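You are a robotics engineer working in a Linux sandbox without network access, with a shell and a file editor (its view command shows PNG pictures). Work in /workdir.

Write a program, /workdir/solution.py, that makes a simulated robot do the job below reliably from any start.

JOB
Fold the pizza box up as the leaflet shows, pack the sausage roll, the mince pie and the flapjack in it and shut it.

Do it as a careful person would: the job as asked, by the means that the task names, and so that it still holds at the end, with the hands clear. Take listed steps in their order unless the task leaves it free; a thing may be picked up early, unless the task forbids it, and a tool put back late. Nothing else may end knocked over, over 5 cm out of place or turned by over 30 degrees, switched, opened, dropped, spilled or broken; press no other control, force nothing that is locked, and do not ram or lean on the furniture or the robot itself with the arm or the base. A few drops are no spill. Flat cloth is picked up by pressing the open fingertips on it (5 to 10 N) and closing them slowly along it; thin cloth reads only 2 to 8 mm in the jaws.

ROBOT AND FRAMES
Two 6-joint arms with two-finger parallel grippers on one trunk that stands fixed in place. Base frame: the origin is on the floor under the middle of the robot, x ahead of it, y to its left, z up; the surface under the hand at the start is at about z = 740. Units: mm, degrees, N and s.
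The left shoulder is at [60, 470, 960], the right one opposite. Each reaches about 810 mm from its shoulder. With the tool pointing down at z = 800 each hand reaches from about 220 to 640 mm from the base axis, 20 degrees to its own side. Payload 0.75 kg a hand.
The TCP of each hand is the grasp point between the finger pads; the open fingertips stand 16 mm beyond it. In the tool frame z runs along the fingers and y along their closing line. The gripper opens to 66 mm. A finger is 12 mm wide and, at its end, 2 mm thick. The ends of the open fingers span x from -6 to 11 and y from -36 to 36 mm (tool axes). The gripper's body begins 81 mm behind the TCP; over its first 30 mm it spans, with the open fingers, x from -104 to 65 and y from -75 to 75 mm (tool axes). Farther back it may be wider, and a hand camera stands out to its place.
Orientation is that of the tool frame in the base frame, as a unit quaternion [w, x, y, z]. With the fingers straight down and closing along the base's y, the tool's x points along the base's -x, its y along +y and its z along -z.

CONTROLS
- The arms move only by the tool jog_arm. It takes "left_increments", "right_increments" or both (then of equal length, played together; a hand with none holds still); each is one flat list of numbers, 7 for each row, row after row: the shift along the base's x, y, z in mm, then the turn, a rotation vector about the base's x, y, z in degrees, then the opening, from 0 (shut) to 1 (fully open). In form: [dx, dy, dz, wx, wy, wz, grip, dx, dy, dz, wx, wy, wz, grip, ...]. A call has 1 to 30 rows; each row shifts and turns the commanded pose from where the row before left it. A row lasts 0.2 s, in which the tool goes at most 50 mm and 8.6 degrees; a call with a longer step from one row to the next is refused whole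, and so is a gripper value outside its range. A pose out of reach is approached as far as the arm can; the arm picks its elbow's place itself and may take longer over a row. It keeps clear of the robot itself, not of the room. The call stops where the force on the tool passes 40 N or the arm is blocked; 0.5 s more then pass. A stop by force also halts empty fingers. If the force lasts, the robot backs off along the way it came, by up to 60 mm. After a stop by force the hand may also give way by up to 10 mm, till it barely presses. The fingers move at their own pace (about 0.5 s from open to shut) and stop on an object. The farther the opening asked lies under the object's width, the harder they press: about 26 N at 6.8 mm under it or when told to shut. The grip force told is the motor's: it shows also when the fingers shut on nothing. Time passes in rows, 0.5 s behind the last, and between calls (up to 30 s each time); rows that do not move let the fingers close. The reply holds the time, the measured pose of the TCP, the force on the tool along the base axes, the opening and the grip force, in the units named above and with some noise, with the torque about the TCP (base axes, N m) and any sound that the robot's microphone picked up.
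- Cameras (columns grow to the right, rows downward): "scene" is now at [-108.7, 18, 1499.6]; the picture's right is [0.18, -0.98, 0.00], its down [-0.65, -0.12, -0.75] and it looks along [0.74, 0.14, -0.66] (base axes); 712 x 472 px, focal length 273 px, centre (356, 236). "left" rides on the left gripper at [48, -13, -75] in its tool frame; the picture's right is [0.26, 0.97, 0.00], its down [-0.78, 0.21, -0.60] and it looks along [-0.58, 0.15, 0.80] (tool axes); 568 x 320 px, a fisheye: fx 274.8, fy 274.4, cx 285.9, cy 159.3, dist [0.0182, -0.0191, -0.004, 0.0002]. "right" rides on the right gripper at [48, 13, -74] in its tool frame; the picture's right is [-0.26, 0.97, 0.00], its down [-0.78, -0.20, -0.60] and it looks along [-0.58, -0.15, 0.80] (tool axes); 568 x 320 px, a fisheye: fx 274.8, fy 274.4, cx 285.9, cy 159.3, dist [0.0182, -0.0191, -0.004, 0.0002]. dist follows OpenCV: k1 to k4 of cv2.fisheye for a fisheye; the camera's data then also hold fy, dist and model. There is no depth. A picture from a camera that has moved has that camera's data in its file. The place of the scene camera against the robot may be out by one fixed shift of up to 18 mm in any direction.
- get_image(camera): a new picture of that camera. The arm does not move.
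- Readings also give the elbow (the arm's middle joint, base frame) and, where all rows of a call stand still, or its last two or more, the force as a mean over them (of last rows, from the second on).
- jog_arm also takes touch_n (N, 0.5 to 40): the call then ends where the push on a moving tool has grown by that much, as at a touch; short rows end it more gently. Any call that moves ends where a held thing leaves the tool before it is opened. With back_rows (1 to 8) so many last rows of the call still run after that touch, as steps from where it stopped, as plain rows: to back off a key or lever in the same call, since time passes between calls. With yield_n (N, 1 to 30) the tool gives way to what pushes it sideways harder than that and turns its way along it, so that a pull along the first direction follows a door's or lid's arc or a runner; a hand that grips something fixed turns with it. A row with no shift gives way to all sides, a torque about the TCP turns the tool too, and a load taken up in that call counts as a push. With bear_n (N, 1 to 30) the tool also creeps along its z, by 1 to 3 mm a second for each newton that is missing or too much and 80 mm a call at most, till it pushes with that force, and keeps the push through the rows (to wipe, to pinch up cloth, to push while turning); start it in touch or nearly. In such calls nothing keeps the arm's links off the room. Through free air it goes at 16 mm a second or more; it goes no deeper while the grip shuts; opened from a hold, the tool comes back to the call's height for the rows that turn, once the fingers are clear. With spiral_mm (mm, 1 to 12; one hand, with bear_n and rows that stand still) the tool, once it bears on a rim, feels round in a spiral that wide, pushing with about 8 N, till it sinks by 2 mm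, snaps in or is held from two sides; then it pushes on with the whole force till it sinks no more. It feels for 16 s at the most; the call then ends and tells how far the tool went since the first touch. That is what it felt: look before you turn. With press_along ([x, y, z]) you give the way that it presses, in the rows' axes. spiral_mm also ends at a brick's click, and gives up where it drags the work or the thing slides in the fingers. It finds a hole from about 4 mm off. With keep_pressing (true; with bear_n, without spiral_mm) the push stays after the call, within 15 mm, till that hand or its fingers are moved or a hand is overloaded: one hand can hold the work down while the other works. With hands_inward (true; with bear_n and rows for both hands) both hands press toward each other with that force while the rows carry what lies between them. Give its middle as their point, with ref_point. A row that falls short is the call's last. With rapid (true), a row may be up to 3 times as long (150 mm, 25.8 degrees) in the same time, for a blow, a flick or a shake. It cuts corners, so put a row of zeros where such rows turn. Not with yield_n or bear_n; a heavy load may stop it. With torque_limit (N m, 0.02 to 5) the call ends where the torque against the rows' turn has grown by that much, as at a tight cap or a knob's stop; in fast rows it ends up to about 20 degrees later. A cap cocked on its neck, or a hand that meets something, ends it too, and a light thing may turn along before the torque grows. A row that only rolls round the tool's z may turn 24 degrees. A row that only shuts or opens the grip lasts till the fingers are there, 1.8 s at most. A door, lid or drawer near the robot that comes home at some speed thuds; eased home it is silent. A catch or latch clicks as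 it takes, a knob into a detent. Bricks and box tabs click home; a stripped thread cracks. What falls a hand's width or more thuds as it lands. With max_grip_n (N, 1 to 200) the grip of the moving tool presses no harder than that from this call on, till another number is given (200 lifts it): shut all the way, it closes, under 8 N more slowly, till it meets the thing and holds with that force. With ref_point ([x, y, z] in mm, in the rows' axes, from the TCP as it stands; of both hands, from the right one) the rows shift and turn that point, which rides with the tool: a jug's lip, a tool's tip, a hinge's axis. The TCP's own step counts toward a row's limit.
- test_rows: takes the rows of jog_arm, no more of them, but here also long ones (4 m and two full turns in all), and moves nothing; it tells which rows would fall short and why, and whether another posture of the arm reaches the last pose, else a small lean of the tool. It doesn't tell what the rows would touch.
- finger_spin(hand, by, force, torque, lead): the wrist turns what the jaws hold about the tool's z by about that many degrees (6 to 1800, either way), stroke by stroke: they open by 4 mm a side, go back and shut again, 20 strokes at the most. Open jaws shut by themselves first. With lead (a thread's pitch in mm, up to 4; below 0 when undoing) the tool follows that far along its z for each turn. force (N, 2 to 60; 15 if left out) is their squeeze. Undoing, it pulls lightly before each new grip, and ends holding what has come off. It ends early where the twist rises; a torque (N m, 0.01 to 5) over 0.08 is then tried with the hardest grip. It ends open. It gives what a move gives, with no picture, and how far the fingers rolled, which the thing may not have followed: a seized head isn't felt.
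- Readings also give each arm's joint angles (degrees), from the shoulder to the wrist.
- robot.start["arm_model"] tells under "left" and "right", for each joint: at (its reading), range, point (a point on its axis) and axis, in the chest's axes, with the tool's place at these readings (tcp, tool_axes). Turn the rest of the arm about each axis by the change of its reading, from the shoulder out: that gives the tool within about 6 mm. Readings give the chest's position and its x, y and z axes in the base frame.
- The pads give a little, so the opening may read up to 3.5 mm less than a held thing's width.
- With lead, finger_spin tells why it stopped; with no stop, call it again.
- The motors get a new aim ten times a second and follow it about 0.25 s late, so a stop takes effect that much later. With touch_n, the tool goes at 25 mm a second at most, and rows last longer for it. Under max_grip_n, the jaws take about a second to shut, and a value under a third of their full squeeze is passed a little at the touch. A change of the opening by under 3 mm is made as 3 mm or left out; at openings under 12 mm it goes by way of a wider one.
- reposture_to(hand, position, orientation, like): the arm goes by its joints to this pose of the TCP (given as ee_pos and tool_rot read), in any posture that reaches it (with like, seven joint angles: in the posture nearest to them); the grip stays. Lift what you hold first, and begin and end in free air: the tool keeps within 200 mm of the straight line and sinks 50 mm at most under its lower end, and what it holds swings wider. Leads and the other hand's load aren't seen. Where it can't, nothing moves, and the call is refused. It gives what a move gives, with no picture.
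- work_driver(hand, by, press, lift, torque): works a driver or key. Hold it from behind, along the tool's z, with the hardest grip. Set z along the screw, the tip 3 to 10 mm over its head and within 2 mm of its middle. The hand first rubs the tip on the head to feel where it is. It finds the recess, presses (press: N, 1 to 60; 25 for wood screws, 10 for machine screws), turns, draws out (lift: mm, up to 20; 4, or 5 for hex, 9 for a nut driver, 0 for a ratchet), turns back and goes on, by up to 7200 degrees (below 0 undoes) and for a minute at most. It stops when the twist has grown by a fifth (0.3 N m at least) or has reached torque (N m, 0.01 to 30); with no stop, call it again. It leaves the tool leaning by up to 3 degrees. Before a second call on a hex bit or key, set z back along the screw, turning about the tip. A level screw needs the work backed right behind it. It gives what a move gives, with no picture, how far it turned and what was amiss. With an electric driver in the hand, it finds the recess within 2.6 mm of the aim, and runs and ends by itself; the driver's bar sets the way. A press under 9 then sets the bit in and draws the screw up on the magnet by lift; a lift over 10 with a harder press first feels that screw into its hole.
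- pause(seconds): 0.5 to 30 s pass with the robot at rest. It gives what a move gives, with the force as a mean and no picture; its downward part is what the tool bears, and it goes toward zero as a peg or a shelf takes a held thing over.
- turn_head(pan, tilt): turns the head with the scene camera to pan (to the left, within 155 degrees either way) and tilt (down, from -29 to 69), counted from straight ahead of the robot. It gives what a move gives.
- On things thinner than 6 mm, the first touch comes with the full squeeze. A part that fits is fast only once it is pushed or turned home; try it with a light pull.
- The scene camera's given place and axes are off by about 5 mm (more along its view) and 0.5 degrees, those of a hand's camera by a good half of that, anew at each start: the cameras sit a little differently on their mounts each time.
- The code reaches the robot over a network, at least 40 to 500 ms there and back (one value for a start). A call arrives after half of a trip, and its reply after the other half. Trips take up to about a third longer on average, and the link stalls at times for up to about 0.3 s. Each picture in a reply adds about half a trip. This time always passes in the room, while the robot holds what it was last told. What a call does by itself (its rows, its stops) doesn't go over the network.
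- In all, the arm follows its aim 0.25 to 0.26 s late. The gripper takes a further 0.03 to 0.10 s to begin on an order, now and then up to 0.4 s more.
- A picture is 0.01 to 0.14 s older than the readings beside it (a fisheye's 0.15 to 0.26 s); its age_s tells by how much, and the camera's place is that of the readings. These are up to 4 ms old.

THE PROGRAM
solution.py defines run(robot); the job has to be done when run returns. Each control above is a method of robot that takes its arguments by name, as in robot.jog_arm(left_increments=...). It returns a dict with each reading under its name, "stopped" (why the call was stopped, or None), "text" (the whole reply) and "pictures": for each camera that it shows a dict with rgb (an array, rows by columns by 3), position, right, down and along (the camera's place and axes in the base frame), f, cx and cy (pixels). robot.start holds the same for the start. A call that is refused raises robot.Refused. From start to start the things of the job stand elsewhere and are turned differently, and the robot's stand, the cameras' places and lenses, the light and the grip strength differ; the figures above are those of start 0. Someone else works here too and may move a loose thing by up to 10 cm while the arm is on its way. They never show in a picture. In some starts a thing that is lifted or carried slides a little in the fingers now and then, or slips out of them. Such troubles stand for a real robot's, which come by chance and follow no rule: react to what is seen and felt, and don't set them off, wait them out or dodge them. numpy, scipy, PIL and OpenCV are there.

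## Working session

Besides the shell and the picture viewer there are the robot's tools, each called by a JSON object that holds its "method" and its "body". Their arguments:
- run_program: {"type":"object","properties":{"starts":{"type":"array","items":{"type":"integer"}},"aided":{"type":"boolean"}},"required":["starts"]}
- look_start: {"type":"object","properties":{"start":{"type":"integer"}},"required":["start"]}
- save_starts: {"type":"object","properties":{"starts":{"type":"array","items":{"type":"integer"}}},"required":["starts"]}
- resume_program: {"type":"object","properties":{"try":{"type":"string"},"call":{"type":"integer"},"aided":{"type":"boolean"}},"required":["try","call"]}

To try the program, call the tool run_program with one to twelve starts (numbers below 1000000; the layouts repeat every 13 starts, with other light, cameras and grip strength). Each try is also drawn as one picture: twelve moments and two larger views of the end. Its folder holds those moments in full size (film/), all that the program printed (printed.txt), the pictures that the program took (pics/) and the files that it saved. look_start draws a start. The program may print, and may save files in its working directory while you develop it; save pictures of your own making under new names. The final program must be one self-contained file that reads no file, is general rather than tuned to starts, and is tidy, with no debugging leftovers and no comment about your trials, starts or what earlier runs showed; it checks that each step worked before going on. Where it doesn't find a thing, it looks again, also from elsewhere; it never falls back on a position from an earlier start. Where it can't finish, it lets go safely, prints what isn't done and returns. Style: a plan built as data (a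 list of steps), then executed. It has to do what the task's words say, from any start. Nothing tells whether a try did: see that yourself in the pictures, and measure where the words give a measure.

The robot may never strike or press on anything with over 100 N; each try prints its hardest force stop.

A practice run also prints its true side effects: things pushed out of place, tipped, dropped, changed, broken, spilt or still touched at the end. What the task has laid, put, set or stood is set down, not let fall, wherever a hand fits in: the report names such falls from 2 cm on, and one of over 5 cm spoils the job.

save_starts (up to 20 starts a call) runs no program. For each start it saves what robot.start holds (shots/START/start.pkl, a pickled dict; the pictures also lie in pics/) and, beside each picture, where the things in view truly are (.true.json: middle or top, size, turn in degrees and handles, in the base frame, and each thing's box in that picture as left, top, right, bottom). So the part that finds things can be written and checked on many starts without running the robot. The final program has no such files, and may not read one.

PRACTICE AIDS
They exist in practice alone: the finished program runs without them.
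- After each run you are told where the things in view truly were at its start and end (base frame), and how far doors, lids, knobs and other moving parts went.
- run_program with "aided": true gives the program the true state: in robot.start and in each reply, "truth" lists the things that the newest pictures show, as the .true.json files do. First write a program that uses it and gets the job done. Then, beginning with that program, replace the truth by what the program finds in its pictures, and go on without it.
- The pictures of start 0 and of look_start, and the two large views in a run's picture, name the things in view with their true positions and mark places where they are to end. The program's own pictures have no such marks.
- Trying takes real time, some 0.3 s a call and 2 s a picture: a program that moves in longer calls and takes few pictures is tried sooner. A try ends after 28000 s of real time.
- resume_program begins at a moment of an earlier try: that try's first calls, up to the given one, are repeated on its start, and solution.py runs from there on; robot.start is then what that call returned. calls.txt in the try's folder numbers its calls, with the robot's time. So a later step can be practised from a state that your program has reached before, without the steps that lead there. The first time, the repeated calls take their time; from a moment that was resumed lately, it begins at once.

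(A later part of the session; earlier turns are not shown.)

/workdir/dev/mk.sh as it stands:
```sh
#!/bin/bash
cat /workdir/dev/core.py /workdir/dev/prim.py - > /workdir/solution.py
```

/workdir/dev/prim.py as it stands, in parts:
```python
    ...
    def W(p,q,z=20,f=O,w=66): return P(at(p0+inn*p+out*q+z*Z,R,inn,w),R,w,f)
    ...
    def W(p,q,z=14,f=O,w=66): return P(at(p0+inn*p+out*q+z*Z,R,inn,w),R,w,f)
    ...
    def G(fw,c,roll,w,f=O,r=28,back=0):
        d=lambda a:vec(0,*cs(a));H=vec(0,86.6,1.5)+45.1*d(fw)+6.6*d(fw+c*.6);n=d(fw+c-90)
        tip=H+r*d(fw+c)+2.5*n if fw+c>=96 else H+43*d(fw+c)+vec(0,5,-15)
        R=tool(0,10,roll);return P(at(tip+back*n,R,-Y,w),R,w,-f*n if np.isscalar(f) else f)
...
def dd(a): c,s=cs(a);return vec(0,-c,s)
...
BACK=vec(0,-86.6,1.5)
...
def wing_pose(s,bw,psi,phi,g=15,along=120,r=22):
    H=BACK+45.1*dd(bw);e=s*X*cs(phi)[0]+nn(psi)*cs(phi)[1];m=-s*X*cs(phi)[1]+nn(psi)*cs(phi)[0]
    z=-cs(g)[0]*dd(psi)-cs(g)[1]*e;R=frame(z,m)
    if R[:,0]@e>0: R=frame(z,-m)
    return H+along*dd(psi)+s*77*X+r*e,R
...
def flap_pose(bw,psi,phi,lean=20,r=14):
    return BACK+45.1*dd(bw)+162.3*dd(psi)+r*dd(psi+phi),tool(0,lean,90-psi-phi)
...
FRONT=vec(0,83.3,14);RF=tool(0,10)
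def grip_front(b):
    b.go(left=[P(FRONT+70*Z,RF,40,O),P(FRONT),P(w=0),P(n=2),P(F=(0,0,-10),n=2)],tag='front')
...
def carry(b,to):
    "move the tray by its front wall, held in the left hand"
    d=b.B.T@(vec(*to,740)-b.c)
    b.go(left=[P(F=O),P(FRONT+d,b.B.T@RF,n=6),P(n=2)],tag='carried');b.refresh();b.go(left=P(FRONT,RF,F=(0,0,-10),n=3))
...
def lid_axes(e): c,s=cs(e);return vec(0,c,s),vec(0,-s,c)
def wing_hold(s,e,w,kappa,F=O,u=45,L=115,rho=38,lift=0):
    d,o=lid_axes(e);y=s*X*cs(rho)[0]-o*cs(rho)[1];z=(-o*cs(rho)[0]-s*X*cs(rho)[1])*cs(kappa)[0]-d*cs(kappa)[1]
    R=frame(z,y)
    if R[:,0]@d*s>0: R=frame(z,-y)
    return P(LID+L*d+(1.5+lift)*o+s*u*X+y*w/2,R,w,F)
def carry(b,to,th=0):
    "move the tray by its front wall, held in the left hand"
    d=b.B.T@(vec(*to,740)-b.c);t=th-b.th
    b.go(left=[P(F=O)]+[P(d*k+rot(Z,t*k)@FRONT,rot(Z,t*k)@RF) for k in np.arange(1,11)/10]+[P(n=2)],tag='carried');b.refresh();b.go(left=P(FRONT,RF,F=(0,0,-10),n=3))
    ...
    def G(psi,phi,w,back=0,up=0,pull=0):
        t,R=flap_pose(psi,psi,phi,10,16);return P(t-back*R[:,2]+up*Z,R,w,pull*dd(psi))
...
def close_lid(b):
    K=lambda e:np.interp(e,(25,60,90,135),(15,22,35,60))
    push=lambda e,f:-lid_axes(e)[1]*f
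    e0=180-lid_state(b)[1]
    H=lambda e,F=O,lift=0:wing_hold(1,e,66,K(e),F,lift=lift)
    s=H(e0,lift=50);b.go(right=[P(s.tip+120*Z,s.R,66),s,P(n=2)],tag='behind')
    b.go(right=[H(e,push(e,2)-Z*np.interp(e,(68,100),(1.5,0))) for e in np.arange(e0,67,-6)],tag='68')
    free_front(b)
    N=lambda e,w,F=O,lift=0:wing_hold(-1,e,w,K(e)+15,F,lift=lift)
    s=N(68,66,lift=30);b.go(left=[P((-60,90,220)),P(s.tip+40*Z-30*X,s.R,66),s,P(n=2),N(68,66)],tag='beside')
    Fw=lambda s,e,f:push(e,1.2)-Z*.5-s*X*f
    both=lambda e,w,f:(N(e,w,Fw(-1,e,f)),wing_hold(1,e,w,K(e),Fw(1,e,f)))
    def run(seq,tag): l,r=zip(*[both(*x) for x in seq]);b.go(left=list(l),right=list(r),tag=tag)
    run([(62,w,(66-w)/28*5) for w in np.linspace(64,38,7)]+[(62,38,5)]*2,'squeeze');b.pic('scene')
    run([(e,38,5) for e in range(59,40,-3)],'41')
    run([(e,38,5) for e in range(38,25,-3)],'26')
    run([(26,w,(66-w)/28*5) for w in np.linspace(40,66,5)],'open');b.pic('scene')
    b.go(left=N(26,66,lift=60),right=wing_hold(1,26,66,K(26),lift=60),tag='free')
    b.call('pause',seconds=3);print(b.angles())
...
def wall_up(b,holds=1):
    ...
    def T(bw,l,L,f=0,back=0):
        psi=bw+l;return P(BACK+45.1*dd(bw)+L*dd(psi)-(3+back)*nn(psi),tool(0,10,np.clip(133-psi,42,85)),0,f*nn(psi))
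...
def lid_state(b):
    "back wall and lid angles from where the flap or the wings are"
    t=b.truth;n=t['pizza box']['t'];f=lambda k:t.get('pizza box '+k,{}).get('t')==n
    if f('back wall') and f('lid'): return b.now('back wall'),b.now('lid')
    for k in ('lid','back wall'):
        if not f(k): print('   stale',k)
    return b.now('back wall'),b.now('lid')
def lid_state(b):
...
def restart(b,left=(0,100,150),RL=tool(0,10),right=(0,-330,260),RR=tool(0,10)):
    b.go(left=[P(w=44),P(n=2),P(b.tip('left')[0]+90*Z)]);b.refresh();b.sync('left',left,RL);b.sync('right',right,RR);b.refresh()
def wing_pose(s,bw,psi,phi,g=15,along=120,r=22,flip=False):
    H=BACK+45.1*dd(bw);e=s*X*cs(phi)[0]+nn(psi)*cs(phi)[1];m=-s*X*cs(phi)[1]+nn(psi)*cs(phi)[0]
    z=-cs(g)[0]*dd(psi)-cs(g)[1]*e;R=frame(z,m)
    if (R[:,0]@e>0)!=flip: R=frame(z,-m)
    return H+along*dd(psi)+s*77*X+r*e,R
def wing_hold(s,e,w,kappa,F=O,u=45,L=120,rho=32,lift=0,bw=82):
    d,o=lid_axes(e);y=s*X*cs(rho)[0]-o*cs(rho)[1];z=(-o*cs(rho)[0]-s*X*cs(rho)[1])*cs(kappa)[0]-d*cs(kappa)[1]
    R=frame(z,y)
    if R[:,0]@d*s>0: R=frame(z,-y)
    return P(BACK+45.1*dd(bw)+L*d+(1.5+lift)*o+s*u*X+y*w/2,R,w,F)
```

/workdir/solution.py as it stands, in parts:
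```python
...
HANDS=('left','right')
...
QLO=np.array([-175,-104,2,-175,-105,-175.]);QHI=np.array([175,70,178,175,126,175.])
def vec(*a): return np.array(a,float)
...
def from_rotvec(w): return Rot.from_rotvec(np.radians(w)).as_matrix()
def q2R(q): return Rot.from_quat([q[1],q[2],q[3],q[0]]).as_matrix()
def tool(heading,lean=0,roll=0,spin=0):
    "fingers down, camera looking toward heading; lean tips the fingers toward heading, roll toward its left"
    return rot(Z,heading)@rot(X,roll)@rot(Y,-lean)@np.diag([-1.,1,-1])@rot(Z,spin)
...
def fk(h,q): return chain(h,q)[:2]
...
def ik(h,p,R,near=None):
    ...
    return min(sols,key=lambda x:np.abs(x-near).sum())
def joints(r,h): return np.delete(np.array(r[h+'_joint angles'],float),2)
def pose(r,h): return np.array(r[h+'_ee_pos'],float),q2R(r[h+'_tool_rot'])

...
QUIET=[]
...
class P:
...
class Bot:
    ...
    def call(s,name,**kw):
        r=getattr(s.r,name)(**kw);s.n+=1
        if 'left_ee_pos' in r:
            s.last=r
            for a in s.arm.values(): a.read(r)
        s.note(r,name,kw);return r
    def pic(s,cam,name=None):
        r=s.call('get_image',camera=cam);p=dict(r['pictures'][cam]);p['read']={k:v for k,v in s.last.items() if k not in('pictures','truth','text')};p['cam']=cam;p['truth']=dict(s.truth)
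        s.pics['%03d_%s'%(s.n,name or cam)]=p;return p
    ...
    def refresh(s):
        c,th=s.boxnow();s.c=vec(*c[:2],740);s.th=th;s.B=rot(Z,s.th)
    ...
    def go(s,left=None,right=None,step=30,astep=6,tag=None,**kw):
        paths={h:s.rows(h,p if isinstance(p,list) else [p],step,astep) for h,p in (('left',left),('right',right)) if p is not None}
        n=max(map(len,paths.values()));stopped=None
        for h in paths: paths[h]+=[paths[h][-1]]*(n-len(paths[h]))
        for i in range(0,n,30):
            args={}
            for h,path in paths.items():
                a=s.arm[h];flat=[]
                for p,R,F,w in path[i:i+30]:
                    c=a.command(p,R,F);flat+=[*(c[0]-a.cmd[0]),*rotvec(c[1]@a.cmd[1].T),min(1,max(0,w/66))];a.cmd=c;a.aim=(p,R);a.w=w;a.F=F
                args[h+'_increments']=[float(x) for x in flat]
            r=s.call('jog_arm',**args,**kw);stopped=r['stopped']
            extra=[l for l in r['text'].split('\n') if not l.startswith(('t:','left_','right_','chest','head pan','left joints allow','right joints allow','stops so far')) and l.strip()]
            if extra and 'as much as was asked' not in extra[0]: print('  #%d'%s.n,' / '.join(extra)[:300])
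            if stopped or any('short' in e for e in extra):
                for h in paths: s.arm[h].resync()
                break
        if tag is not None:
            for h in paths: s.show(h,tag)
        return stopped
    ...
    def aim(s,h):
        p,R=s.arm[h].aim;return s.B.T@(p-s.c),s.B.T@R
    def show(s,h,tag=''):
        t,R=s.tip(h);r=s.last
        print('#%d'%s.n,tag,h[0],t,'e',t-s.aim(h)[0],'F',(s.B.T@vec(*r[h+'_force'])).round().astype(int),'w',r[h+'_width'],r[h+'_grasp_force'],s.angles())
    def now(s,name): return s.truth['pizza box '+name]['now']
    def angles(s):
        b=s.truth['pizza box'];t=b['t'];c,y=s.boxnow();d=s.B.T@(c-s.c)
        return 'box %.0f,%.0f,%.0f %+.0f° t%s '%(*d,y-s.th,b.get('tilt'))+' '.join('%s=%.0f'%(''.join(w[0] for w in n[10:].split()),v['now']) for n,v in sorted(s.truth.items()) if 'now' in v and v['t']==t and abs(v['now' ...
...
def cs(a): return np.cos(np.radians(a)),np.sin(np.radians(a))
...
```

```bash
cd /workdir; cat >> dev/prim.py <<'E'
def jp(b,h,wp,start=None):
    "waypoints of a straight line in joint space"
    a=b.arm[h];W=lambda t,R:(b.c+b.B@vec(*t)-16*(b.B@R)[:,2],b.B@R)
    q0=ik(h,*W(*(b.aim(h) if start is None else (start.tip,start.R))));q1=ik(h,*W(wp.tip,wp.R));n=int(np.abs(q1-q0).max()/5)+1;out=[]
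    for k in np.arange(1,n+1)/n:
        p,R=fk(h,q0+(q1-q0)*k);out.append(P(b.B.T@(p+16*R[:,2]-b.c),b.B.T@R,wp.w,O))
    return out
def wing(b,s,top=115,holds=0):
    bw,psi=lid_state(b);W=lambda phi,w,back=0:(lambda p,R:P(p-back*R[:,2],R,w,O))(*wing_pose(s,bw,psi,phi,12,flip=True))
    b.go(right=jp(b,'right',W(60,66,120))+[W(40,66,70),P(n=2),W(40,66)]);b.go(right=[P(w=0),P(n=2)],tag='grip %.0f %.0f'%(bw,psi))
    b.go(right=[W(a,0) for a in np.linspace(50,top,8)],tag='turn')
    b.go(right=[W(a,0) for a in (top-15,top-30,60)]+[P(w=40),P(n=2),W(60,40,120)],tag='off')
def flap(b,top=115):
    bw,psi=lid_state(b);W=lambda phi,w,back=0,low=0:(lambda p,R:P(p-back*R[:,2],R,w,O))(*flap_pose(bw-low,psi-low,phi,5))
    b.go(right=jp(b,'right',W(0,66,90))+[P(n=2),W(0,66)]);b.go(right=[P(w=0),P(n=2)],tag='grip %.0f %.0f'%(bw,psi))
    b.go(right=[W(a,0,0,a/top*(psi-30)) for a in np.linspace(10,top,12)],tag='turn')
    b.go(right=[W(top-25,0,0,psi-32),W(60,0,0,3)]+[P(w=40),P(n=2),W(60,40,70)],tag='off')
def flap_hold(e,w,F=O,L=133,rho=45,lift=0,bw=88):
    d,o=lid_axes(e);y=d*cs(rho)[0]-o*cs(rho)[1]
    return P(BACK+45.1*dd(bw)+L*d+(1.5+lift)*o+y*w/2,tool(0,15,e-rho),w,F)
def close_lid(b):
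    push=lambda e,f:-lid_axes(e)[1]*f
    bw0,psi=lid_state(b);e0=180-psi;BW=lambda e:np.interp(e,(25,55,e0),(86,80,bw0))
    def H(e,w=66,F=O,lift=0): return wing_hold(1,e,w,e-np.interp(e,(70,150),(40,68)),F,rho=np.interp(e,(70,130),(32,0)),lift=lift,bw=BW(e),L=122)
    def N(e,w,F=O,lift=0): return wing_hold(-1,e,w,e-8,F,lift=lift,bw=BW(e),L=122)
    s=H(e0,lift=35);t=P(s.tip+110*dd(psi),s.R,66)
    b.go(right=jp(b,'right',t)+[s,P(n=2)],tag='behind')
    b.go(right=[H(e,66,push(e,1.5)-Z*np.interp(e,(68,100),(1.5,0))) for e in np.linspace(e0,68,14)],tag='68');print(lid_state(b))
    b.go(left=[P(F=O),P(w=40),P(n=2),P(FRONT+50*Z),P(FRONT+vec(-30,50,150))]);b.refresh()
    s=N(68,66,lift=15);t=P(s.tip+40*Z-30*X,s.R,66);b.go(left=jp(b,'left',t)+[s,P(n=2),N(68,66)],tag='beside')
    Fw=lambda s,e,f:push(e,1)-Z*.5-s*X*f
    def run(seq,tag): b.go(left=[N(e,w,Fw(-1,e,f)) for e,w,f in seq],right=[H(e,w,Fw(1,e,f)) for e,w,f in seq],tag=tag)
    run([(62,66,0)]+[(62,w,(66-w)/30*6) for w in np.linspace(64,36,7)]+[(62,36,6)]*2,'squeeze');b.pic('scene');print(lid_state(b))
    run([(e,36,6) for e in range(59,40,-3)],'41');print(lid_state(b))
    run([(e,36,6) for e in range(38,22,-3)],'23')
    run([(23,w,(66-w)/30*6) for w in np.linspace(40,66,5)],'open');b.pic('scene');print(lid_state(b))
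    print('MARK',b.n)
    b.go(left=N(23,66,lift=70));b.refresh()
    t=flap_hold(23,66,lift=60);b.go(left=jp(b,'left',t)+[P(n=2),flap_hold(23,66,n=3) if 0 else flap_hold(23,66),flap_hold(21,66,push(21,1.5))],tag='front')
    R=tool(0,10,35);t=P((0,-125,110),R,0,O)
    b.go(right=[H(23,66,lift=50),P(H(23,66,lift=50).tip+vec(0,-70,20))]);b.go(right=jp(b,'right',t)+[P((0,-115,35)),P(n=2),P((0,-91,35),n=3)],tag='back')
    K=np.linspace(0,1,8)[1:]
    b.go(left=[flap_hold(21,66-35*k,push(21,1.5)-7*k*lid_axes(21)[0]) for k in K]+[P(n=2)],right=[P(F=(0,7*k,0)) for k in K],tag='flap')
    b.go(left=[flap_hold(e,31,push(e,3)-7*lid_axes(e)[0]) for e in (18,15,12,9,8,8)],tag='in');b.pic('scene')
    b.go(left=[flap_hold(8,31,push(8,4)-7*(1-k)*lid_axes(8)[0],rho=45-45*k) for k in K],right=[P(F=(0,7*(1-k),0)) for k in K],tag='level')
    b.go(left=[flap_hold(e,31,push(e,f),rho=0) for e,f in ((5,5),(2,7),(0,10),(0,12),(0,12))],tag='home')
    b.go(left=[P(F=O,n=2),flap_hold(0,31,rho=0,lift=90)],right=P((0,-150,90)),tag='free')
    for _ in range(2): b.call('pause',seconds=5);print(b.angles(),lid_state(b))
E
cat > dev/dry.py <<'E'
"kinematic dry run of solution.py: python3 dev/dry.py x y"
import sys,pickle,glob,numpy as np
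src=open('/workdir/solution.py').read();G={};exec(src,G);globals().update(G)
class Fake:
    def __init__(s):
        s.q={'left':vec(40,20,100,0,60,40),'right':vec(20,10,120,0,60,20)};s.w={h:66 for h in HANDS};s.cmd={h:fk(h,s.q[h]) for h in HANDS};s.start=s.read();s.n=0
    def read(s):
        r={'stopped':None,'text':'','truth':[{'name':'pizza box','centre':[float(sys.argv[1]),float(sys.argv[2]),741],'yaw':180}],'pictures':{c:{} for c in('scene','left','right')}}
        for h in HANDS:
            p,R=fk(h,s.q[h]);x=Rot.from_matrix(R).as_quat()
            r.update({h+'_ee_pos':p,h+'_tool_rot':[x[3],*x[:3]],h+'_joint angles':np.insert(s.q[h],2,0),h+'_width':s.w[h],h+'_force':[0,0,0],h+'_grasp_force':0})
        return r
    def move(s,h,p,R):
        q=ik(h,p,R,s.q[h]);s.cmd[h]=(p,R)
        if q is None: print('   !! unreachable',h,p);return
        t=p+16*R[:,2];pts=[t+R@vec(x,y,-k) for x,y,k in [(0,75,97),(0,-75,97),(-104,0,97),(65,0,97),(0,40,200),(0,-40,200),(40,0,200),(-40,0,200)]]
        deck=min(max(x[0]-188,x[2]-833) for x in pts);tab=min(x[2]-740 for x in pts);m=min((q-QLO).min(),(QHI-q).min())
        if abs(q-s.q[h]).max()>30 or q[4]<8 or m<3 or deck<10 or tab<10: s.warn.append('%s q%s deck %.0f table %.0f'%(h,q.round(),deck,tab))
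        s.q[h]=q
    def jog_arm(s,**k):
        s.warn=[]
        for h in HANDS:
            for r in np.reshape(k.get(h+'_increments',[]),(-1,7)):
                if np.linalg.norm(r[:3])>50 or np.linalg.norm(r[3:6])>8.6: s.warn.append('long row %s'%r)
                s.move(h,s.cmd[h][0]+r[:3],from_rotvec(r[3:6])@s.cmd[h][1]);s.w[h]=r[6]*66
        if s.warn: print('   !!',len(s.warn),s.warn[0],'|',s.warn[-1])
        return s.read()
    def reposture_to(s,hand,position,orientation,**k):
        s.q[hand]=ik(hand,vec(*position),q2R(orientation));s.cmd[hand]=(vec(*position),q2R(orientation));return s.read()
    def __getattr__(s,n): return lambda **k:s.read()
old=G['carry']
def carry2(b,to,th=0):
    sys.argv[1:3]=to;old(b,to,th)
G['carry']=carry2;G['lid_state']=lambda b:(float(sys.argv[3]),float(sys.argv[3])+3);G['Bot'].show=lambda s,h,tag='':print(tag,h[0],end='; ');G['Bot'].save=lambda s:0;G['Bot'].now=lambda s,n:30
G['run'](Fake())
E
dev/mk.sh <<'E'
QUIET+=['front wall','left side','right side','left front ear','right front ear']
def exp(b):
    restart(b);grip_front(b);b.refresh()
    wall_up(b);b.refresh()
    wing(b,1);wing(b,-1);flap(b);b.refresh()
    b.go(right=jp(b,'right',P((0,-400,300),tool(60,30),66)));carry(b,(345,-22));b.refresh()
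    print('MARK',b.n,b.c,b.th,lid_state(b))
    close_lid(b)
E
python3 dev/dry.py 381 44 30; echo; python3 dev/dry.py 381 44 48
```

```text
front l; behind r; mid r; wall l; wall r; off l; off r; grip 30 33 r; turn r; off r; grip 30 33 r; turn r; off r; grip 30 33 r; turn r; off r; carried l; MARK 25 [345. -22. 740.] 0 (30.0, 33.0)
behind r; 68 r; (30.0, 33.0)
beside l; squeeze l; squeeze r; (30.0, 33.0)
41 l; 41 r; (30.0, 33.0)
23 l; 23 r; open l; open r; (30.0, 33.0)
MARK 35
front l; back r; flap l; flap r;    !! 4 left q[ 55.  24. 113.  38.   6.  26.] deck 63 table 111 | left q[ 54.  26. 116.  90.   5. -26.] deck 63 table 94
in l;    !! 2 left q[ 55.  24. 113.  52.   5.  12.] deck 65 table 113 | left q[ 56.  24. 111.  25.   8.  38.] deck 64 table 120
level l; level r; home l; free l; free r; box 0,0,1 +0° tNone  (30.0, 33.0)
box 0,0,1 +0° tNone  (30.0, 33.0)

front l; behind r; mid r; wall l; wall r; off l; off r; grip 48 51 r; turn r; off r; grip 48 51 r; turn r; off r; grip 48 51 r; turn r; off r; carried l; MARK 25 [345. -22. 740.] 0 (48.0, 51.0)
behind r; 68 r; (48.0, 51.0)
beside l; squeeze l; squeeze r; (48.0, 51.0)
41 l; 41 r; (48.0, 51.0)
23 l; 23 r; open l; open r; (48.0, 51.0)
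MARK 35
front l; back r; flap l; flap r;    !! 4 left q[ 55.  24. 113.  38.   6.  26.] deck 63 table 111 | left q[ 54.  26. 116.  90.   5. -26.] deck 63 table 94
in l;    !! 2 left q[ 55.  24. 113.  52.   5.  12.] deck 65 table 113 | left q[ 56.  24. 111.  25.   8.  38.] deck 64 table 120
level l; level r; home l; free l; free r; box 0,0,1 +0° tNone  (48.0, 51.0)
box 0,0,1 +0° tNone  (48.0, 51.0)
```

```bash
cd /workdir; sed -i 's/tool(0,15,e-rho)/tool(0,-5,e-rho)/' dev/prim.py solution.py; python3 dev/dry.py 381 44 40 | grep '!!'
```

```text
(no output)
```

{"method": "resume_program", "body": {"try": "043_start4", "call": 121, "aided": true}}

```text
start 4: the program ran to its end; ended at 692 s after 35 calls; force stops 2, the hardest at 52 N; side effects: bake box left dust is still touched; picture: runs/045_start4/film.png
truly, at the start (base frame, mm): pizza box middle [397.0, -62.0, 742.0], turned 180.0 degrees; sausage roll middle [317.0, 378.0, 759.0], turned -167.0 degrees; pizza box inside top [397.0, -63.0, 743.0], turned 180.0 degrees; mince pie middle [330.0, 294.0, 759.0], turned -171.0 degrees; flapjack middle [343.0, 210.0, 757.0], turned -176.0 degrees; pizza box right front ear middle [294.0, 51.0, 742.0], turned to 0.0 degrees (shut 90.0, open 0.0); pizza box right side middle [293.0, -61.0, 742.0], turned to -0.0 degrees (shut 90.0, open 0.0); pizza box front wall middle [398.0, 48.0, 742.0], turned to -0.0 degrees (shut 90.0, open 0.0); pizza box wall top middle [398.0, 74.0, 742.0], turned to 0.0 degrees (shut 90.0, open 0.0); pizza box inner wall middle [398.0, 99.0, 742.0], turned to 0.0 degrees (shut 90.0, open 0.0); slate board middle [330.0, 294.0, 744.0], turned -171.0 degrees; pizza box right back ear middle [293.0, -170.0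, 742.0], turned to -0.0 degrees (shut 90.0, open 0.0); pizza box back wall middle [397.0, -171.0, 742.0], turned to -0.0 degrees (shut 90.0, open 0.0); pizza box left front ear middle [502.0, 49.0, 742.0], turned to 0.0 degrees (shut 90.0, open 0.0); pizza box left side middle [501.0, -62.0, 742.0], turned to -0.0 degrees (shut 90.0, open 0.0); pizza box left back ear middle [501.0, -171.0, 742.0], turned to -0.0 degrees (shut 90.0, open 0.0)
truly, at the end (base frame, mm): pizza box middle [318.0, 55.0, 741.0], turned -158.0 degrees; sausage roll middle [317.0, 378.0, 759.0], turned -167.0 degrees; pizza box inside top [318.0, 53.0, 743.0], turned -158.0 degrees; mince pie middle [330.0, 294.0, 759.0], turned -171.0 degrees; flapjack middle [343.0, 210.0, 757.0], turned -176.0 degrees; pizza box left lid wing middle [453.0, -32.0, 854.0], turned to 1.4 degrees (shut 90.0, open 0.0); pizza box lid flap middle [364.0, -64.0, 945.0], turned to 48.6 degrees (shut 90.0, open 0.0); pizza box lid middle [366.0, -67.0, 851.0], turned to 44.6 degrees (shut 90.0, open 0.0); pizza box right lid wing middle [280.0, -86.0, 856.0], turned to 56.2 degrees (shut 90.0, open 0.0); pizza box right side middle [241.0, 25.0, 764.0], turned to 88.8 degrees (shut 90.0, open 0.0); pizza box left back ear middle [400.0, -1.0, 764.0], turned to 93.0 degrees (shut 90.0, open 0.0); pizza box back wall middle [356.0, -42.0, 756.0], turned to 39.0 degrees (shut 90.0, open 0.0); pizza box wall top middle [287.0, 132.0, 787.0], turned to 80.4 degrees (shut 90.0, open 0.0); pizza box right front ear middle [237.0, 113.0, 765.0], turned to 89.6 degrees (shut 90.0, open 0.0); pizza box inner wall middle [288.0, 129.0, 765.0], turned to 98.6 degrees (shut 90.0, open 0.0); pizza box left side middle [394.0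, 85.0, 764.0], turned to 88.8 degrees (shut 90.0, open 0.0)
truly, parts that move: pizza box right front ear turns from 90 (shut) to 0 (open) degrees: 0 at the start, 0 to 90 on the way, 89.6 at the end; pizza box right side turns from 90 (shut) to 0 (open) degrees: -0 at the start, -0 to 88.8 on the way, 88.8 at the end; pizza box front wall turns from 90 (shut) to 0 (open) degrees: -0 at the start, -0 to 90.5 on the way, 89.4 at the end; pizza box wall top turns from 90 (shut) to 0 (open) degrees: 0 at the start, 0 to 80.8 on the way, 80.4 at the end; pizza box inner wall turns from 90 (shut) to 0 (open) degrees: 0 at the start, 0 to 99.9 on the way, 98.6 at the end; pizza box right back ear turns from 90 (shut) to 0 (open) degrees: -0 at the start, -0 to 101.1 on the way, 100.9 at the end; pizza box back wall turns from 90 (shut) to 0 (open) degrees: -0 at the start, -0 to 39 on the way, 39 at the end; pizza box left front ear turns from 90 (shut) to 0 (open) degrees: 0 at the start, 0 to 89.6 on the way, 89.6 at the end
 from after the stop); the commanded pose is now the measured one
#7 wall l [ 9.2 92.3 13.5] e [0. 0. 0.] F [0 1 1] w 8.4 33.2 box 11,14,2 +2° t0 llw=1 l=66 lf=4 rbe=101
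#7 wall r [  11.4 -107.2  156.1] e [0. 0. 0.] F [1 1 4] w 9.6 0.0 box 11,14,2 +2° t0 llw=1 l=66 lf=4 rbe=101
  #9 stopped in row 3 (right hand): the force on the tool passed its limit at 52 N (the readings are from after the stop); the commanded pose is now the measured one
#9 off l [ 16.6 102.6  13.7] e [0. 0. 0.] F [-1  4  0] w 8.4 32.9 box 19,24,2 +2° t0 llw=1 l=48 lf=47
#9 off r [  26.5 -108.1  146.9] e [0. 0. 0.] F [ 5  4 -3] w 0.0 0.2 box 19,24,2 +2° t0 llw=1 l=48 lf=47
#13 grip 6 55 r [  92.6 -191.   114.3] e [-1.2 -1.6  1.8] F [1 0 3] w 0.0 25.7 box -0,-2,2 +1° t0 lbe=93 llw=1 l=29 lf=32
#14 turn r [  66.8 -186.4  119.1] e [-1.  -1.7  3.2] F [11  7 -2] w 0.0 25.8 box -0,-2,2 +1° t0 lbe=93 llw=1 l=29 lf=32
#15 off r [  99.9 -239.6  227.5] e [-0.6 -3.8  3.9] F [ 1  0 -5] w 39.9 0.1 box -0,-2,2 +1° t0 lbe=93 llw=1 lf=32 rbe=101
#18 grip 11 40 r [ -95.1 -215.3   99.7] e [-1.3 -2.   1.2] F [-3 -2  1] w 2.4 33.5 box -1,-3,2 +1° t0 l=30 lf=32 rbe=101 rlw=37
#19 turn r [ -70.4 -211.9  105.1] e [-2.7 -2.3  2.2] F [-5 -3  2] w 1.8 32.7 box -3,-4,2 -1° t0 l=32 lf=13 rbe=101 rlw=112
#20 off r [-102.  -287.9  195.4] e [-1.5 -2.   0.9] F [ 1  2 -5] w 39.9 0.1 box -2,-4,2 +0° t0 lbe=93 lf=23 rbe=101 rlw=56
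#23 grip 3 35 r [  -1.9 -278.7  105.4] e [-1.9 -2.9  0.1] F [-5 -2  2] w 1.8 33.1 box -1,-3,2 +0° t0 llw=1 l=28 lf=3 rlw=56
#24 turn r [  -1.7 -263.5   91.6] e [-1.7 -2.8  2.7] F [ -9 -12   4] w 1.8 33.0 box 1,-1,2 +1° t0 llw=1 l=30 lf=114 rlw=56
#25 off r [  -7.8 -257.9  183.1] e [-1.7 -1.2  2.5] F [ 2  0 -4] w 39.9 0.0 box -0,-2,2 +1° t0 l=29 lf=57 rlw=56
#27 carried l [-53.5  -5.4  13.6] e [ 0.9 -1.4 -0.4] F [-4  7  6] w 8.4 32.6 box -57,-84,1 -4° t0 bw=3 lbe=93 lf=57 rbe=101
MARK 28 [348. -18. 740.] 0.2864693488417416 (np.float64(3.1583776728736197), np.float64(32.458377672873624))
#31 behind r [  76.2 -255.4   39.5] e [-1.8 -1.3  0.8] F [-5 -1  4] w 65.7 0.1 box -1,1,2 +0° t0 lbe=93 llw=1 l=29 lf=57 rbe=101
#32 68 r [ 70.2 -44.3 149.4] e [-2.8 -2.2 -1.4] F [-10  -7   1] w 65.7 0.2 box -1,1,2 +0° t0 lbe=93 llw=1 l=64 lf=57 rlw=56
(np.float64(67.36252355230965), np.float64(131.36252355230965))
#35 beside l [-77.6 -43.5 149.7] e [-4.6 -1.4 -1.1] F [ -1 -17   0] w 66.0 0.1 box 0,0,1 +0° t0 bw=39 lbe=93 llw=1 l=45 lf=49 rbe=101 rlw=56
EXIT UNREACHABLE right [406.1  10.1 887.4]
```

```bash
cd /workdir; cat $(ls -d runs/* | tail -1)/printed.txt | sed 's/np.float64//g;s/ lbe=9.//;s/ rbe=10.//;s/\(\.[0-9]\)[0-9]*/\1/g'| cut -c1-200 | head -n -20
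```

```text
#4 front l [ 0.5 81.8 13.8] e [ 0.5 -1.5 -0.2] F [ 2 -2 13] w 8.4 33.1 box 0,3,2 +0° t0 bw=28 lf=1
#5 behind r [  -0.9 -229.7   85.9] e [-0.9 -4.2 -1.7] F [-6 -7  7] w 0.0 25.4 box 2,4,1 +1° t0 bw=17 llw=1 l=-2
#6 mid r [  15.9 -127.9  153.7] e [15.9 -7.5 20.6] F [-2 -9  6] w 0.0 25.5 box 11,14,1 +3° t0 llw=1 l=48 lf=2
  #7 stopped in row 3 (right hand): the force on the tool passed its limit at 45 N (the readings are from after the stop); the commanded pose is now the measured one
#7 wall l [ 9.2 92.3 13.5] e [0. 0. 0.] F [0 1 1] w 8.4 33.2 box 11,14,2 +2° t0 llw=1 l=66 lf=4
```

```bash
cd /workdir; ls; ls dev; wc -l dev/*.py; cat dev/core.py
```

```text
dev
pics
runs
shots
solution.py
start0
cal1.py
cal4.pkl
core.py
core_old.py
core_v1.py
dry.py
dv.py
fit0.py
geo_truth.py
ident.py
ident2.py
kid.py
kid2.py
lg.py
lib0.py
mk.sh
mont.py
prim.py
reach.py
zoom.py
   36 dev/cal1.py
  159 dev/core.py
  142 dev/core_old.py
  164 dev/core_v1.py
   35 dev/dry.py
   28 dev/dv.py
   78 dev/fit0.py
   23 dev/geo_truth.py
   10 dev/ident.py
   19 dev/ident2.py
   28 dev/kid.py
   19 dev/kid2.py
   12 dev/lg.py
   26 dev/lib0.py
   19 dev/mont.py
  391 dev/prim.py
   16 dev/reach.py
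    8 dev/zoom.py
 1213 total
import numpy as np, pickle, cv2
from scipy.spatial.transform import Rotation as Rot
np.set_printoptions(precision=1,suppress=True,linewidth=170)
HANDS=('left','right')
X,Y,Z=np.eye(3)
SHOULDER={'left':np.array([60.,470,960]),'right':np.array([60.,-470,960])}
SIGN={'left':-1,'right':1}
QLO=np.array([-175,-104,2,-175,-105,-175.]);QHI=np.array([175,70,178,175,126,175.])
def vec(*a): return np.array(a,float)
def unit(a): a=np.asarray(a,float); return a/np.linalg.norm(a)
def rot(axis,deg): return Rot.from_rotvec(unit(axis)*np.radians(deg)).as_matrix()
def rotvec(R): return np.degrees(Rot.from_matrix(R).as_rotvec())
def from_rotvec(w): return Rot.from_rotvec(np.radians(w)).as_matrix()
def q2R(q): return Rot.from_quat([q[1],q[2],q[3],q[0]]).as_matrix()
def tool(heading,lean=0,roll=0,spin=0):
    "fingers down, camera looking toward heading; lean tips the fingers toward heading, roll toward its left"
    return rot(Z,heading)@rot(X,roll)@rot(Y,-lean)@np.diag([-1.,1,-1])@rot(Z,spin)
def chain(h,q):
    s=SIGN[h];p=SHOULDER[h].copy();R=np.eye(3);P=[];A=[]
    for a,ax,off in zip(q,(s*Z,Y,Y,s*Z,Y,s*Z),((0,0,0),(59.55,0,300),(0,0,200),(0,0,100),(0,0,104.7),(0,0,95.05))):
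        P.append(p);A.append(R@ax);R=R@rot(ax,a);p=p+R@np.array(off)
    return p,R,np.array(P),np.array(A)
def fk(h,q): return chain(h,q)[:2]
def jac(h,q):
    p,R,P,A=chain(h,q);return np.vstack([np.cross(A,p-P).T,A.T])
def ik(h,p,R,near=None):
    s=SIGN[h];w=p-199.75*R[:,2]-SHOULDER[h];a1=np.arctan2(w[1],w[0]);r=np.hypot(w[0],w[1]);D=np.hypot(r,w[2])
    L1=np.hypot(59.55,300);L2=300;off=np.arctan2(59.55,300)
    if D>L1+L2: return None
    e=np.arccos((D*D-L1*L1-L2*L2)/(2*L1*L2));q2=np.arctan2(r,w[2])-np.arctan2(L2*np.sin(e),L1+L2*np.cos(e))-off;q3=e+off
    M=(rot(Z,np.degrees(a1))@rot(Y,np.degrees(q2+q3))).T@R
    b=np.arccos(np.clip(M[2,2],-1,1));a=np.arctan2(M[1,2],M[0,2]);c=np.arctan2(M[2,1],-M[2,0])
    sols=[np.degrees([s*a1,q2,q3,s*a,b,s*c]),np.degrees([s*a1,q2,q3,s*(a+np.pi),-b,s*(c+np.pi)])]
    sols=[(x+180)%360-180 for x in sols]
    if near is None: return sols[0]
    return min(sols,key=lambda x:np.abs(x-near).sum())
def joints(r,h): return np.delete(np.array(r[h+'_joint angles'],float),2)
def pose(r,h): return np.array(r[h+'_ee_pos'],float),q2R(r[h+'_tool_rot'])

import re
QUIET=[]
MASS=(0,.8,.4,.3,.2,.6)
def gravity(h,q):
    p,R,P,A=chain(h,q);mid=np.vstack([(P[:-1]+P[1:])/2,P[5]])
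    return np.array([sum(A[j]@np.cross(mid[k]-P[j],-9.81e-3*MASS[k]*Z) for k in range(j,6)) for j in range(6)])
def lag(h,q,way):
    g=gravity(h,q);sag=vec(0,.17,.16,0,0,0)*g;fr=vec(.17,0,0,.17,.2,.15)+vec(0,.12,.12,0,0,0)*np.abs(g)
    return sag-way*fr
OFF={'left':vec(0.7,2.7,-3.8,-4,3.2,1.7),'right':vec(-1.9,0.6,-1.3,2.4,3.1,-0.7)}
GIVE=vec(.7,.19,.2,.7,.6,.7)
class P:
    "waypoint in the box frame: middle of the fingertips, tool axes, opening in mm, push in N, least rows"
    def __init__(s,tip=None,R=None,w=None,F=None,n=1): s.tip,s.R,s.w,s.F,s.n=tip,R,w,F,n
class Arm:
    def __init__(s,h,r):
        s.h=h;s.off=OFF[h].copy();s.way=np.zeros(6);s.w=r[h+'_width'];s.F=np.zeros(3);s.fix=np.zeros(3)
        s.read(r);s.resync()
    def resync(s):
        s.turn=s.q.copy();s.way*=0;s.cmd=fk(s.h,s.q-lag(s.h,s.q,s.way));s.aim=s.true();s.F=np.zeros(3)
    def read(s,r):
        j=joints(r,s.h);q=ik(s.h,*pose(r,s.h),j);s.q=j if q is None else q
    def true(s):
        p,R=fk(s.h,s.q+s.off);return p+16*R[:,2]+s.fix,R
    def command(s,tip,R,F):
        q=ik(s.h,tip-s.fix-16*R[:,2],R,s.turn+s.off)
        if q is None: raise SystemExit('UNREACHABLE %s %s'%(s.h,tip))
        _,_,Pj,A=chain(s.h,q);push=GIVE*(np.cross(A,tip-Pj)@F)/1000
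        q=q-s.off;d=q-s.turn;mv=np.abs(d)>.08
        s.turn[mv]=q[mv];s.way[mv]=np.sign(d[mv])
        qc=q-lag(s.h,q,s.way)+push
        if (qc<QLO).any() or (qc>QHI).any(): print('  JOINT LIMIT',s.h,qc)
        return fk(s.h,qc)
class Bot:
    def __init__(s,robot):
        s.r=robot;s.last=robot.start;s.log=[];s.pics={};s.n=0;s.truth={}
        s.arm={h:Arm(h,s.last) for h in HANDS}
        s.note(s.last,'start',{});s.refresh()
    def note(s,r,name,kw):
        for t in r.get('truth',[]): s.truth[t['name']]=dict(t,t=s.n)
        s.log.append(dict(name=name,kw=kw,r=r,cmd={h:a.cmd for h,a in s.arm.items()},aim={h:a.aim for h,a in s.arm.items()}))
    def call(s,name,**kw):
        r=getattr(s.r,name)(**kw);s.n+=1
        if 'left_ee_pos' in r:
            s.last=r
            for a in s.arm.values(): a.read(r)
        s.note(r,name,kw);return r
    def pic(s,cam,name=None):
        r=s.call('get_image',camera=cam);p=dict(r['pictures'][cam]);p['read']={k:v for k,v in s.last.items() if k not in('pictures','truth','text')};p['cam']=cam;p['truth']=dict(s.truth)
        s.pics['%03d_%s'%(s.n,name or cam)]=p;return p
    def sync(s,h,tip,R):
        a=s.arm[h];a.aim=(s.c+s.B@vec(*tip),s.B@R);a.F=np.zeros(3);a.cmd=a.command(*a.aim,a.F);q=Rot.from_matrix(a.cmd[1]).as_quat()
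        s.call('reposture_to',hand=h,position=[float(x) for x in a.cmd[0]],orientation=[float(x) for x in (q[3],*q[:3])])
    def refresh(s):
        c,th=s.boxnow();s.c=vec(*c[:2],740);s.th=th;s.B=rot(Z,s.th)
    def boxnow(s):
        b=s.truth['pizza box'];c=vec(*b['centre']);y=b['yaw']%360-180
        for t in s.truth.values():
            if t['t']==b['t'] and t['name'] in('pizza box front wall','pizza box back wall'):
                y2=np.degrees(np.arctan2(t['axis'][1],t['axis'][0]));y=(y+y+((y2-y+90)%180-90))/2;break
        return c,y
    def rows(s,h,path,step,astep):
        a=s.arm[h];p0,R0=a.aim;w0=a.w;F0=a.F;out=[]
        for wp in path:
            if wp.tip is not None and wp.tip[2]<0: raise SystemExit('BELOW TABLE %s'%(wp.tip,))
            R=R0 if wp.R is None else s.B@wp.R;p=p0 if wp.tip is None else s.c+s.B@vec(*wp.tip);w=w0 if wp.w is None else wp.w;F=F0 if wp.F is None else s.B@vec(*wp.F)
            t=rotvec(R@R0.T);d=p-p0
            n=max(wp.n,int(np.ceil(max((np.linalg.norm(d)+3*np.linalg.norm(F-F0))/step,np.linalg.norm(t)/astep))))
            for k in np.arange(1,n+1)/n: out.append((p0+d*k,from_rotvec(t*k)@R0,F0+(F-F0)*k,w0+(w-w0)*k))
            p0,R0,w0,F0=p,R,w,F
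        return out
    def go(s,left=None,right=None,step=30,astep=6,tag=None,**kw):
        paths={h:s.rows(h,p if isinstance(p,list) else [p],step,astep) for h,p in (('left',left),('right',right)) if p is not None}
        n=max(map(len,paths.values()));stopped=None
        for h in paths: paths[h]+=[paths[h][-1]]*(n-len(paths[h]))
        for i in range(0,n,30):
            args={}
            for h,path in paths.items():
                a=s.arm[h];flat=[]
                for p,R,F,w in path[i:i+30]:
                    c=a.command(p,R,F);flat+=[*(c[0]-a.cmd[0]),*rotvec(c[1]@a.cmd[1].T),min(1,max(0,w/66))];a.cmd=c;a.aim=(p,R);a.w=w;a.F=F
                args[h+'_increments']=[float(x) for x in flat]
            r=s.call('jog_arm',**args,**kw);stopped=r['stopped']
            extra=[l for l in r['text'].split('\n') if not l.startswith(('t:','left_','right_','chest','head pan','left joints allow','right joints allow','stops so far')) and l.strip()]
            if extra and 'as much as was asked' not in extra[0]: print('  #%d'%s.n,' / '.join(extra)[:300])
            if stopped or any('short' in e for e in extra):
                for h in paths: s.arm[h].resync()
                break
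        if tag is not None:
            for h in paths: s.show(h,tag)
        return stopped
    def tip(s,h):
        p,R=s.arm[h].true();return s.B.T@(p-s.c),s.B.T@R
    def aim(s,h):
        p,R=s.arm[h].aim;return s.B.T@(p-s.c),s.B.T@R
    def show(s,h,tag=''):
        t,R=s.tip(h);r=s.last
        print('#%d'%s.n,tag,h[0],t,'e',t-s.aim(h)[0],'F',(s.B.T@vec(*r[h+'_force'])).round().astype(int),'w',r[h+'_width'],r[h+'_grasp_force'],s.angles())
    def now(s,name): return s.truth['pizza box '+name]['now']
    def angles(s):
        b=s.truth['pizza box'];t=b['t'];c,y=s.boxnow();d=s.B.T@(c-s.c)
        return 'box %.0f,%.0f,%.0f %+.0f° t%s '%(*d,y-s.th,b.get('tilt'))+' '.join('%s=%.0f'%(''.join(w[0] for w in n[10:].split()),v['now']) for n,v in sorted(s.truth.items()) if 'now' in v and v['t']==t and abs(v['now'])>=1 and not (n[10:] in QUIET and abs(v['now']-90)<3 or n[10:] in('wall top','inner wall') and QUIET))
    def land(s,h,tip,R,w=None,F=6,tag=None):
        tip=vec(*tip);a=s.arm[h]
        s.go(**{h:[P(tip+40*Z,R,w,O),P(tip+8*Z,n=2),P(tip,n=2),P(F=(0,0,-F),n=2)]},tag=tag)
        dz=tip[2]-s.tip(h)[0][2];a.fix[2]+=dz;a.turn=ik(h,a.aim[0]-a.fix-16*a.aim[1][:,2],a.aim[1],a.turn+a.off)-a.off
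        return dz
    def save(s):
        for e in s.log: e['r']={k:v for k,v in e['r'].items() if k!='pictures'}
        pickle.dump(dict(log=s.log,pics=s.pics),open('out.pkl','wb'))
O=(0,0,0)
def at(tip,R,toward,w=66):
    "middle of the fingertips when the finger on the side toward is at tip"
    return vec(*tip)-np.sign(R[:,1]@toward)*w/2*R[:,1]
def cs(a): return np.cos(np.radians(a)),np.sin(np.radians(a))
def run(robot):
    b=Bot(robot)
    try: exp(b)
    except SystemExit as e: print('EXIT',e)
    finally: b.save()
```

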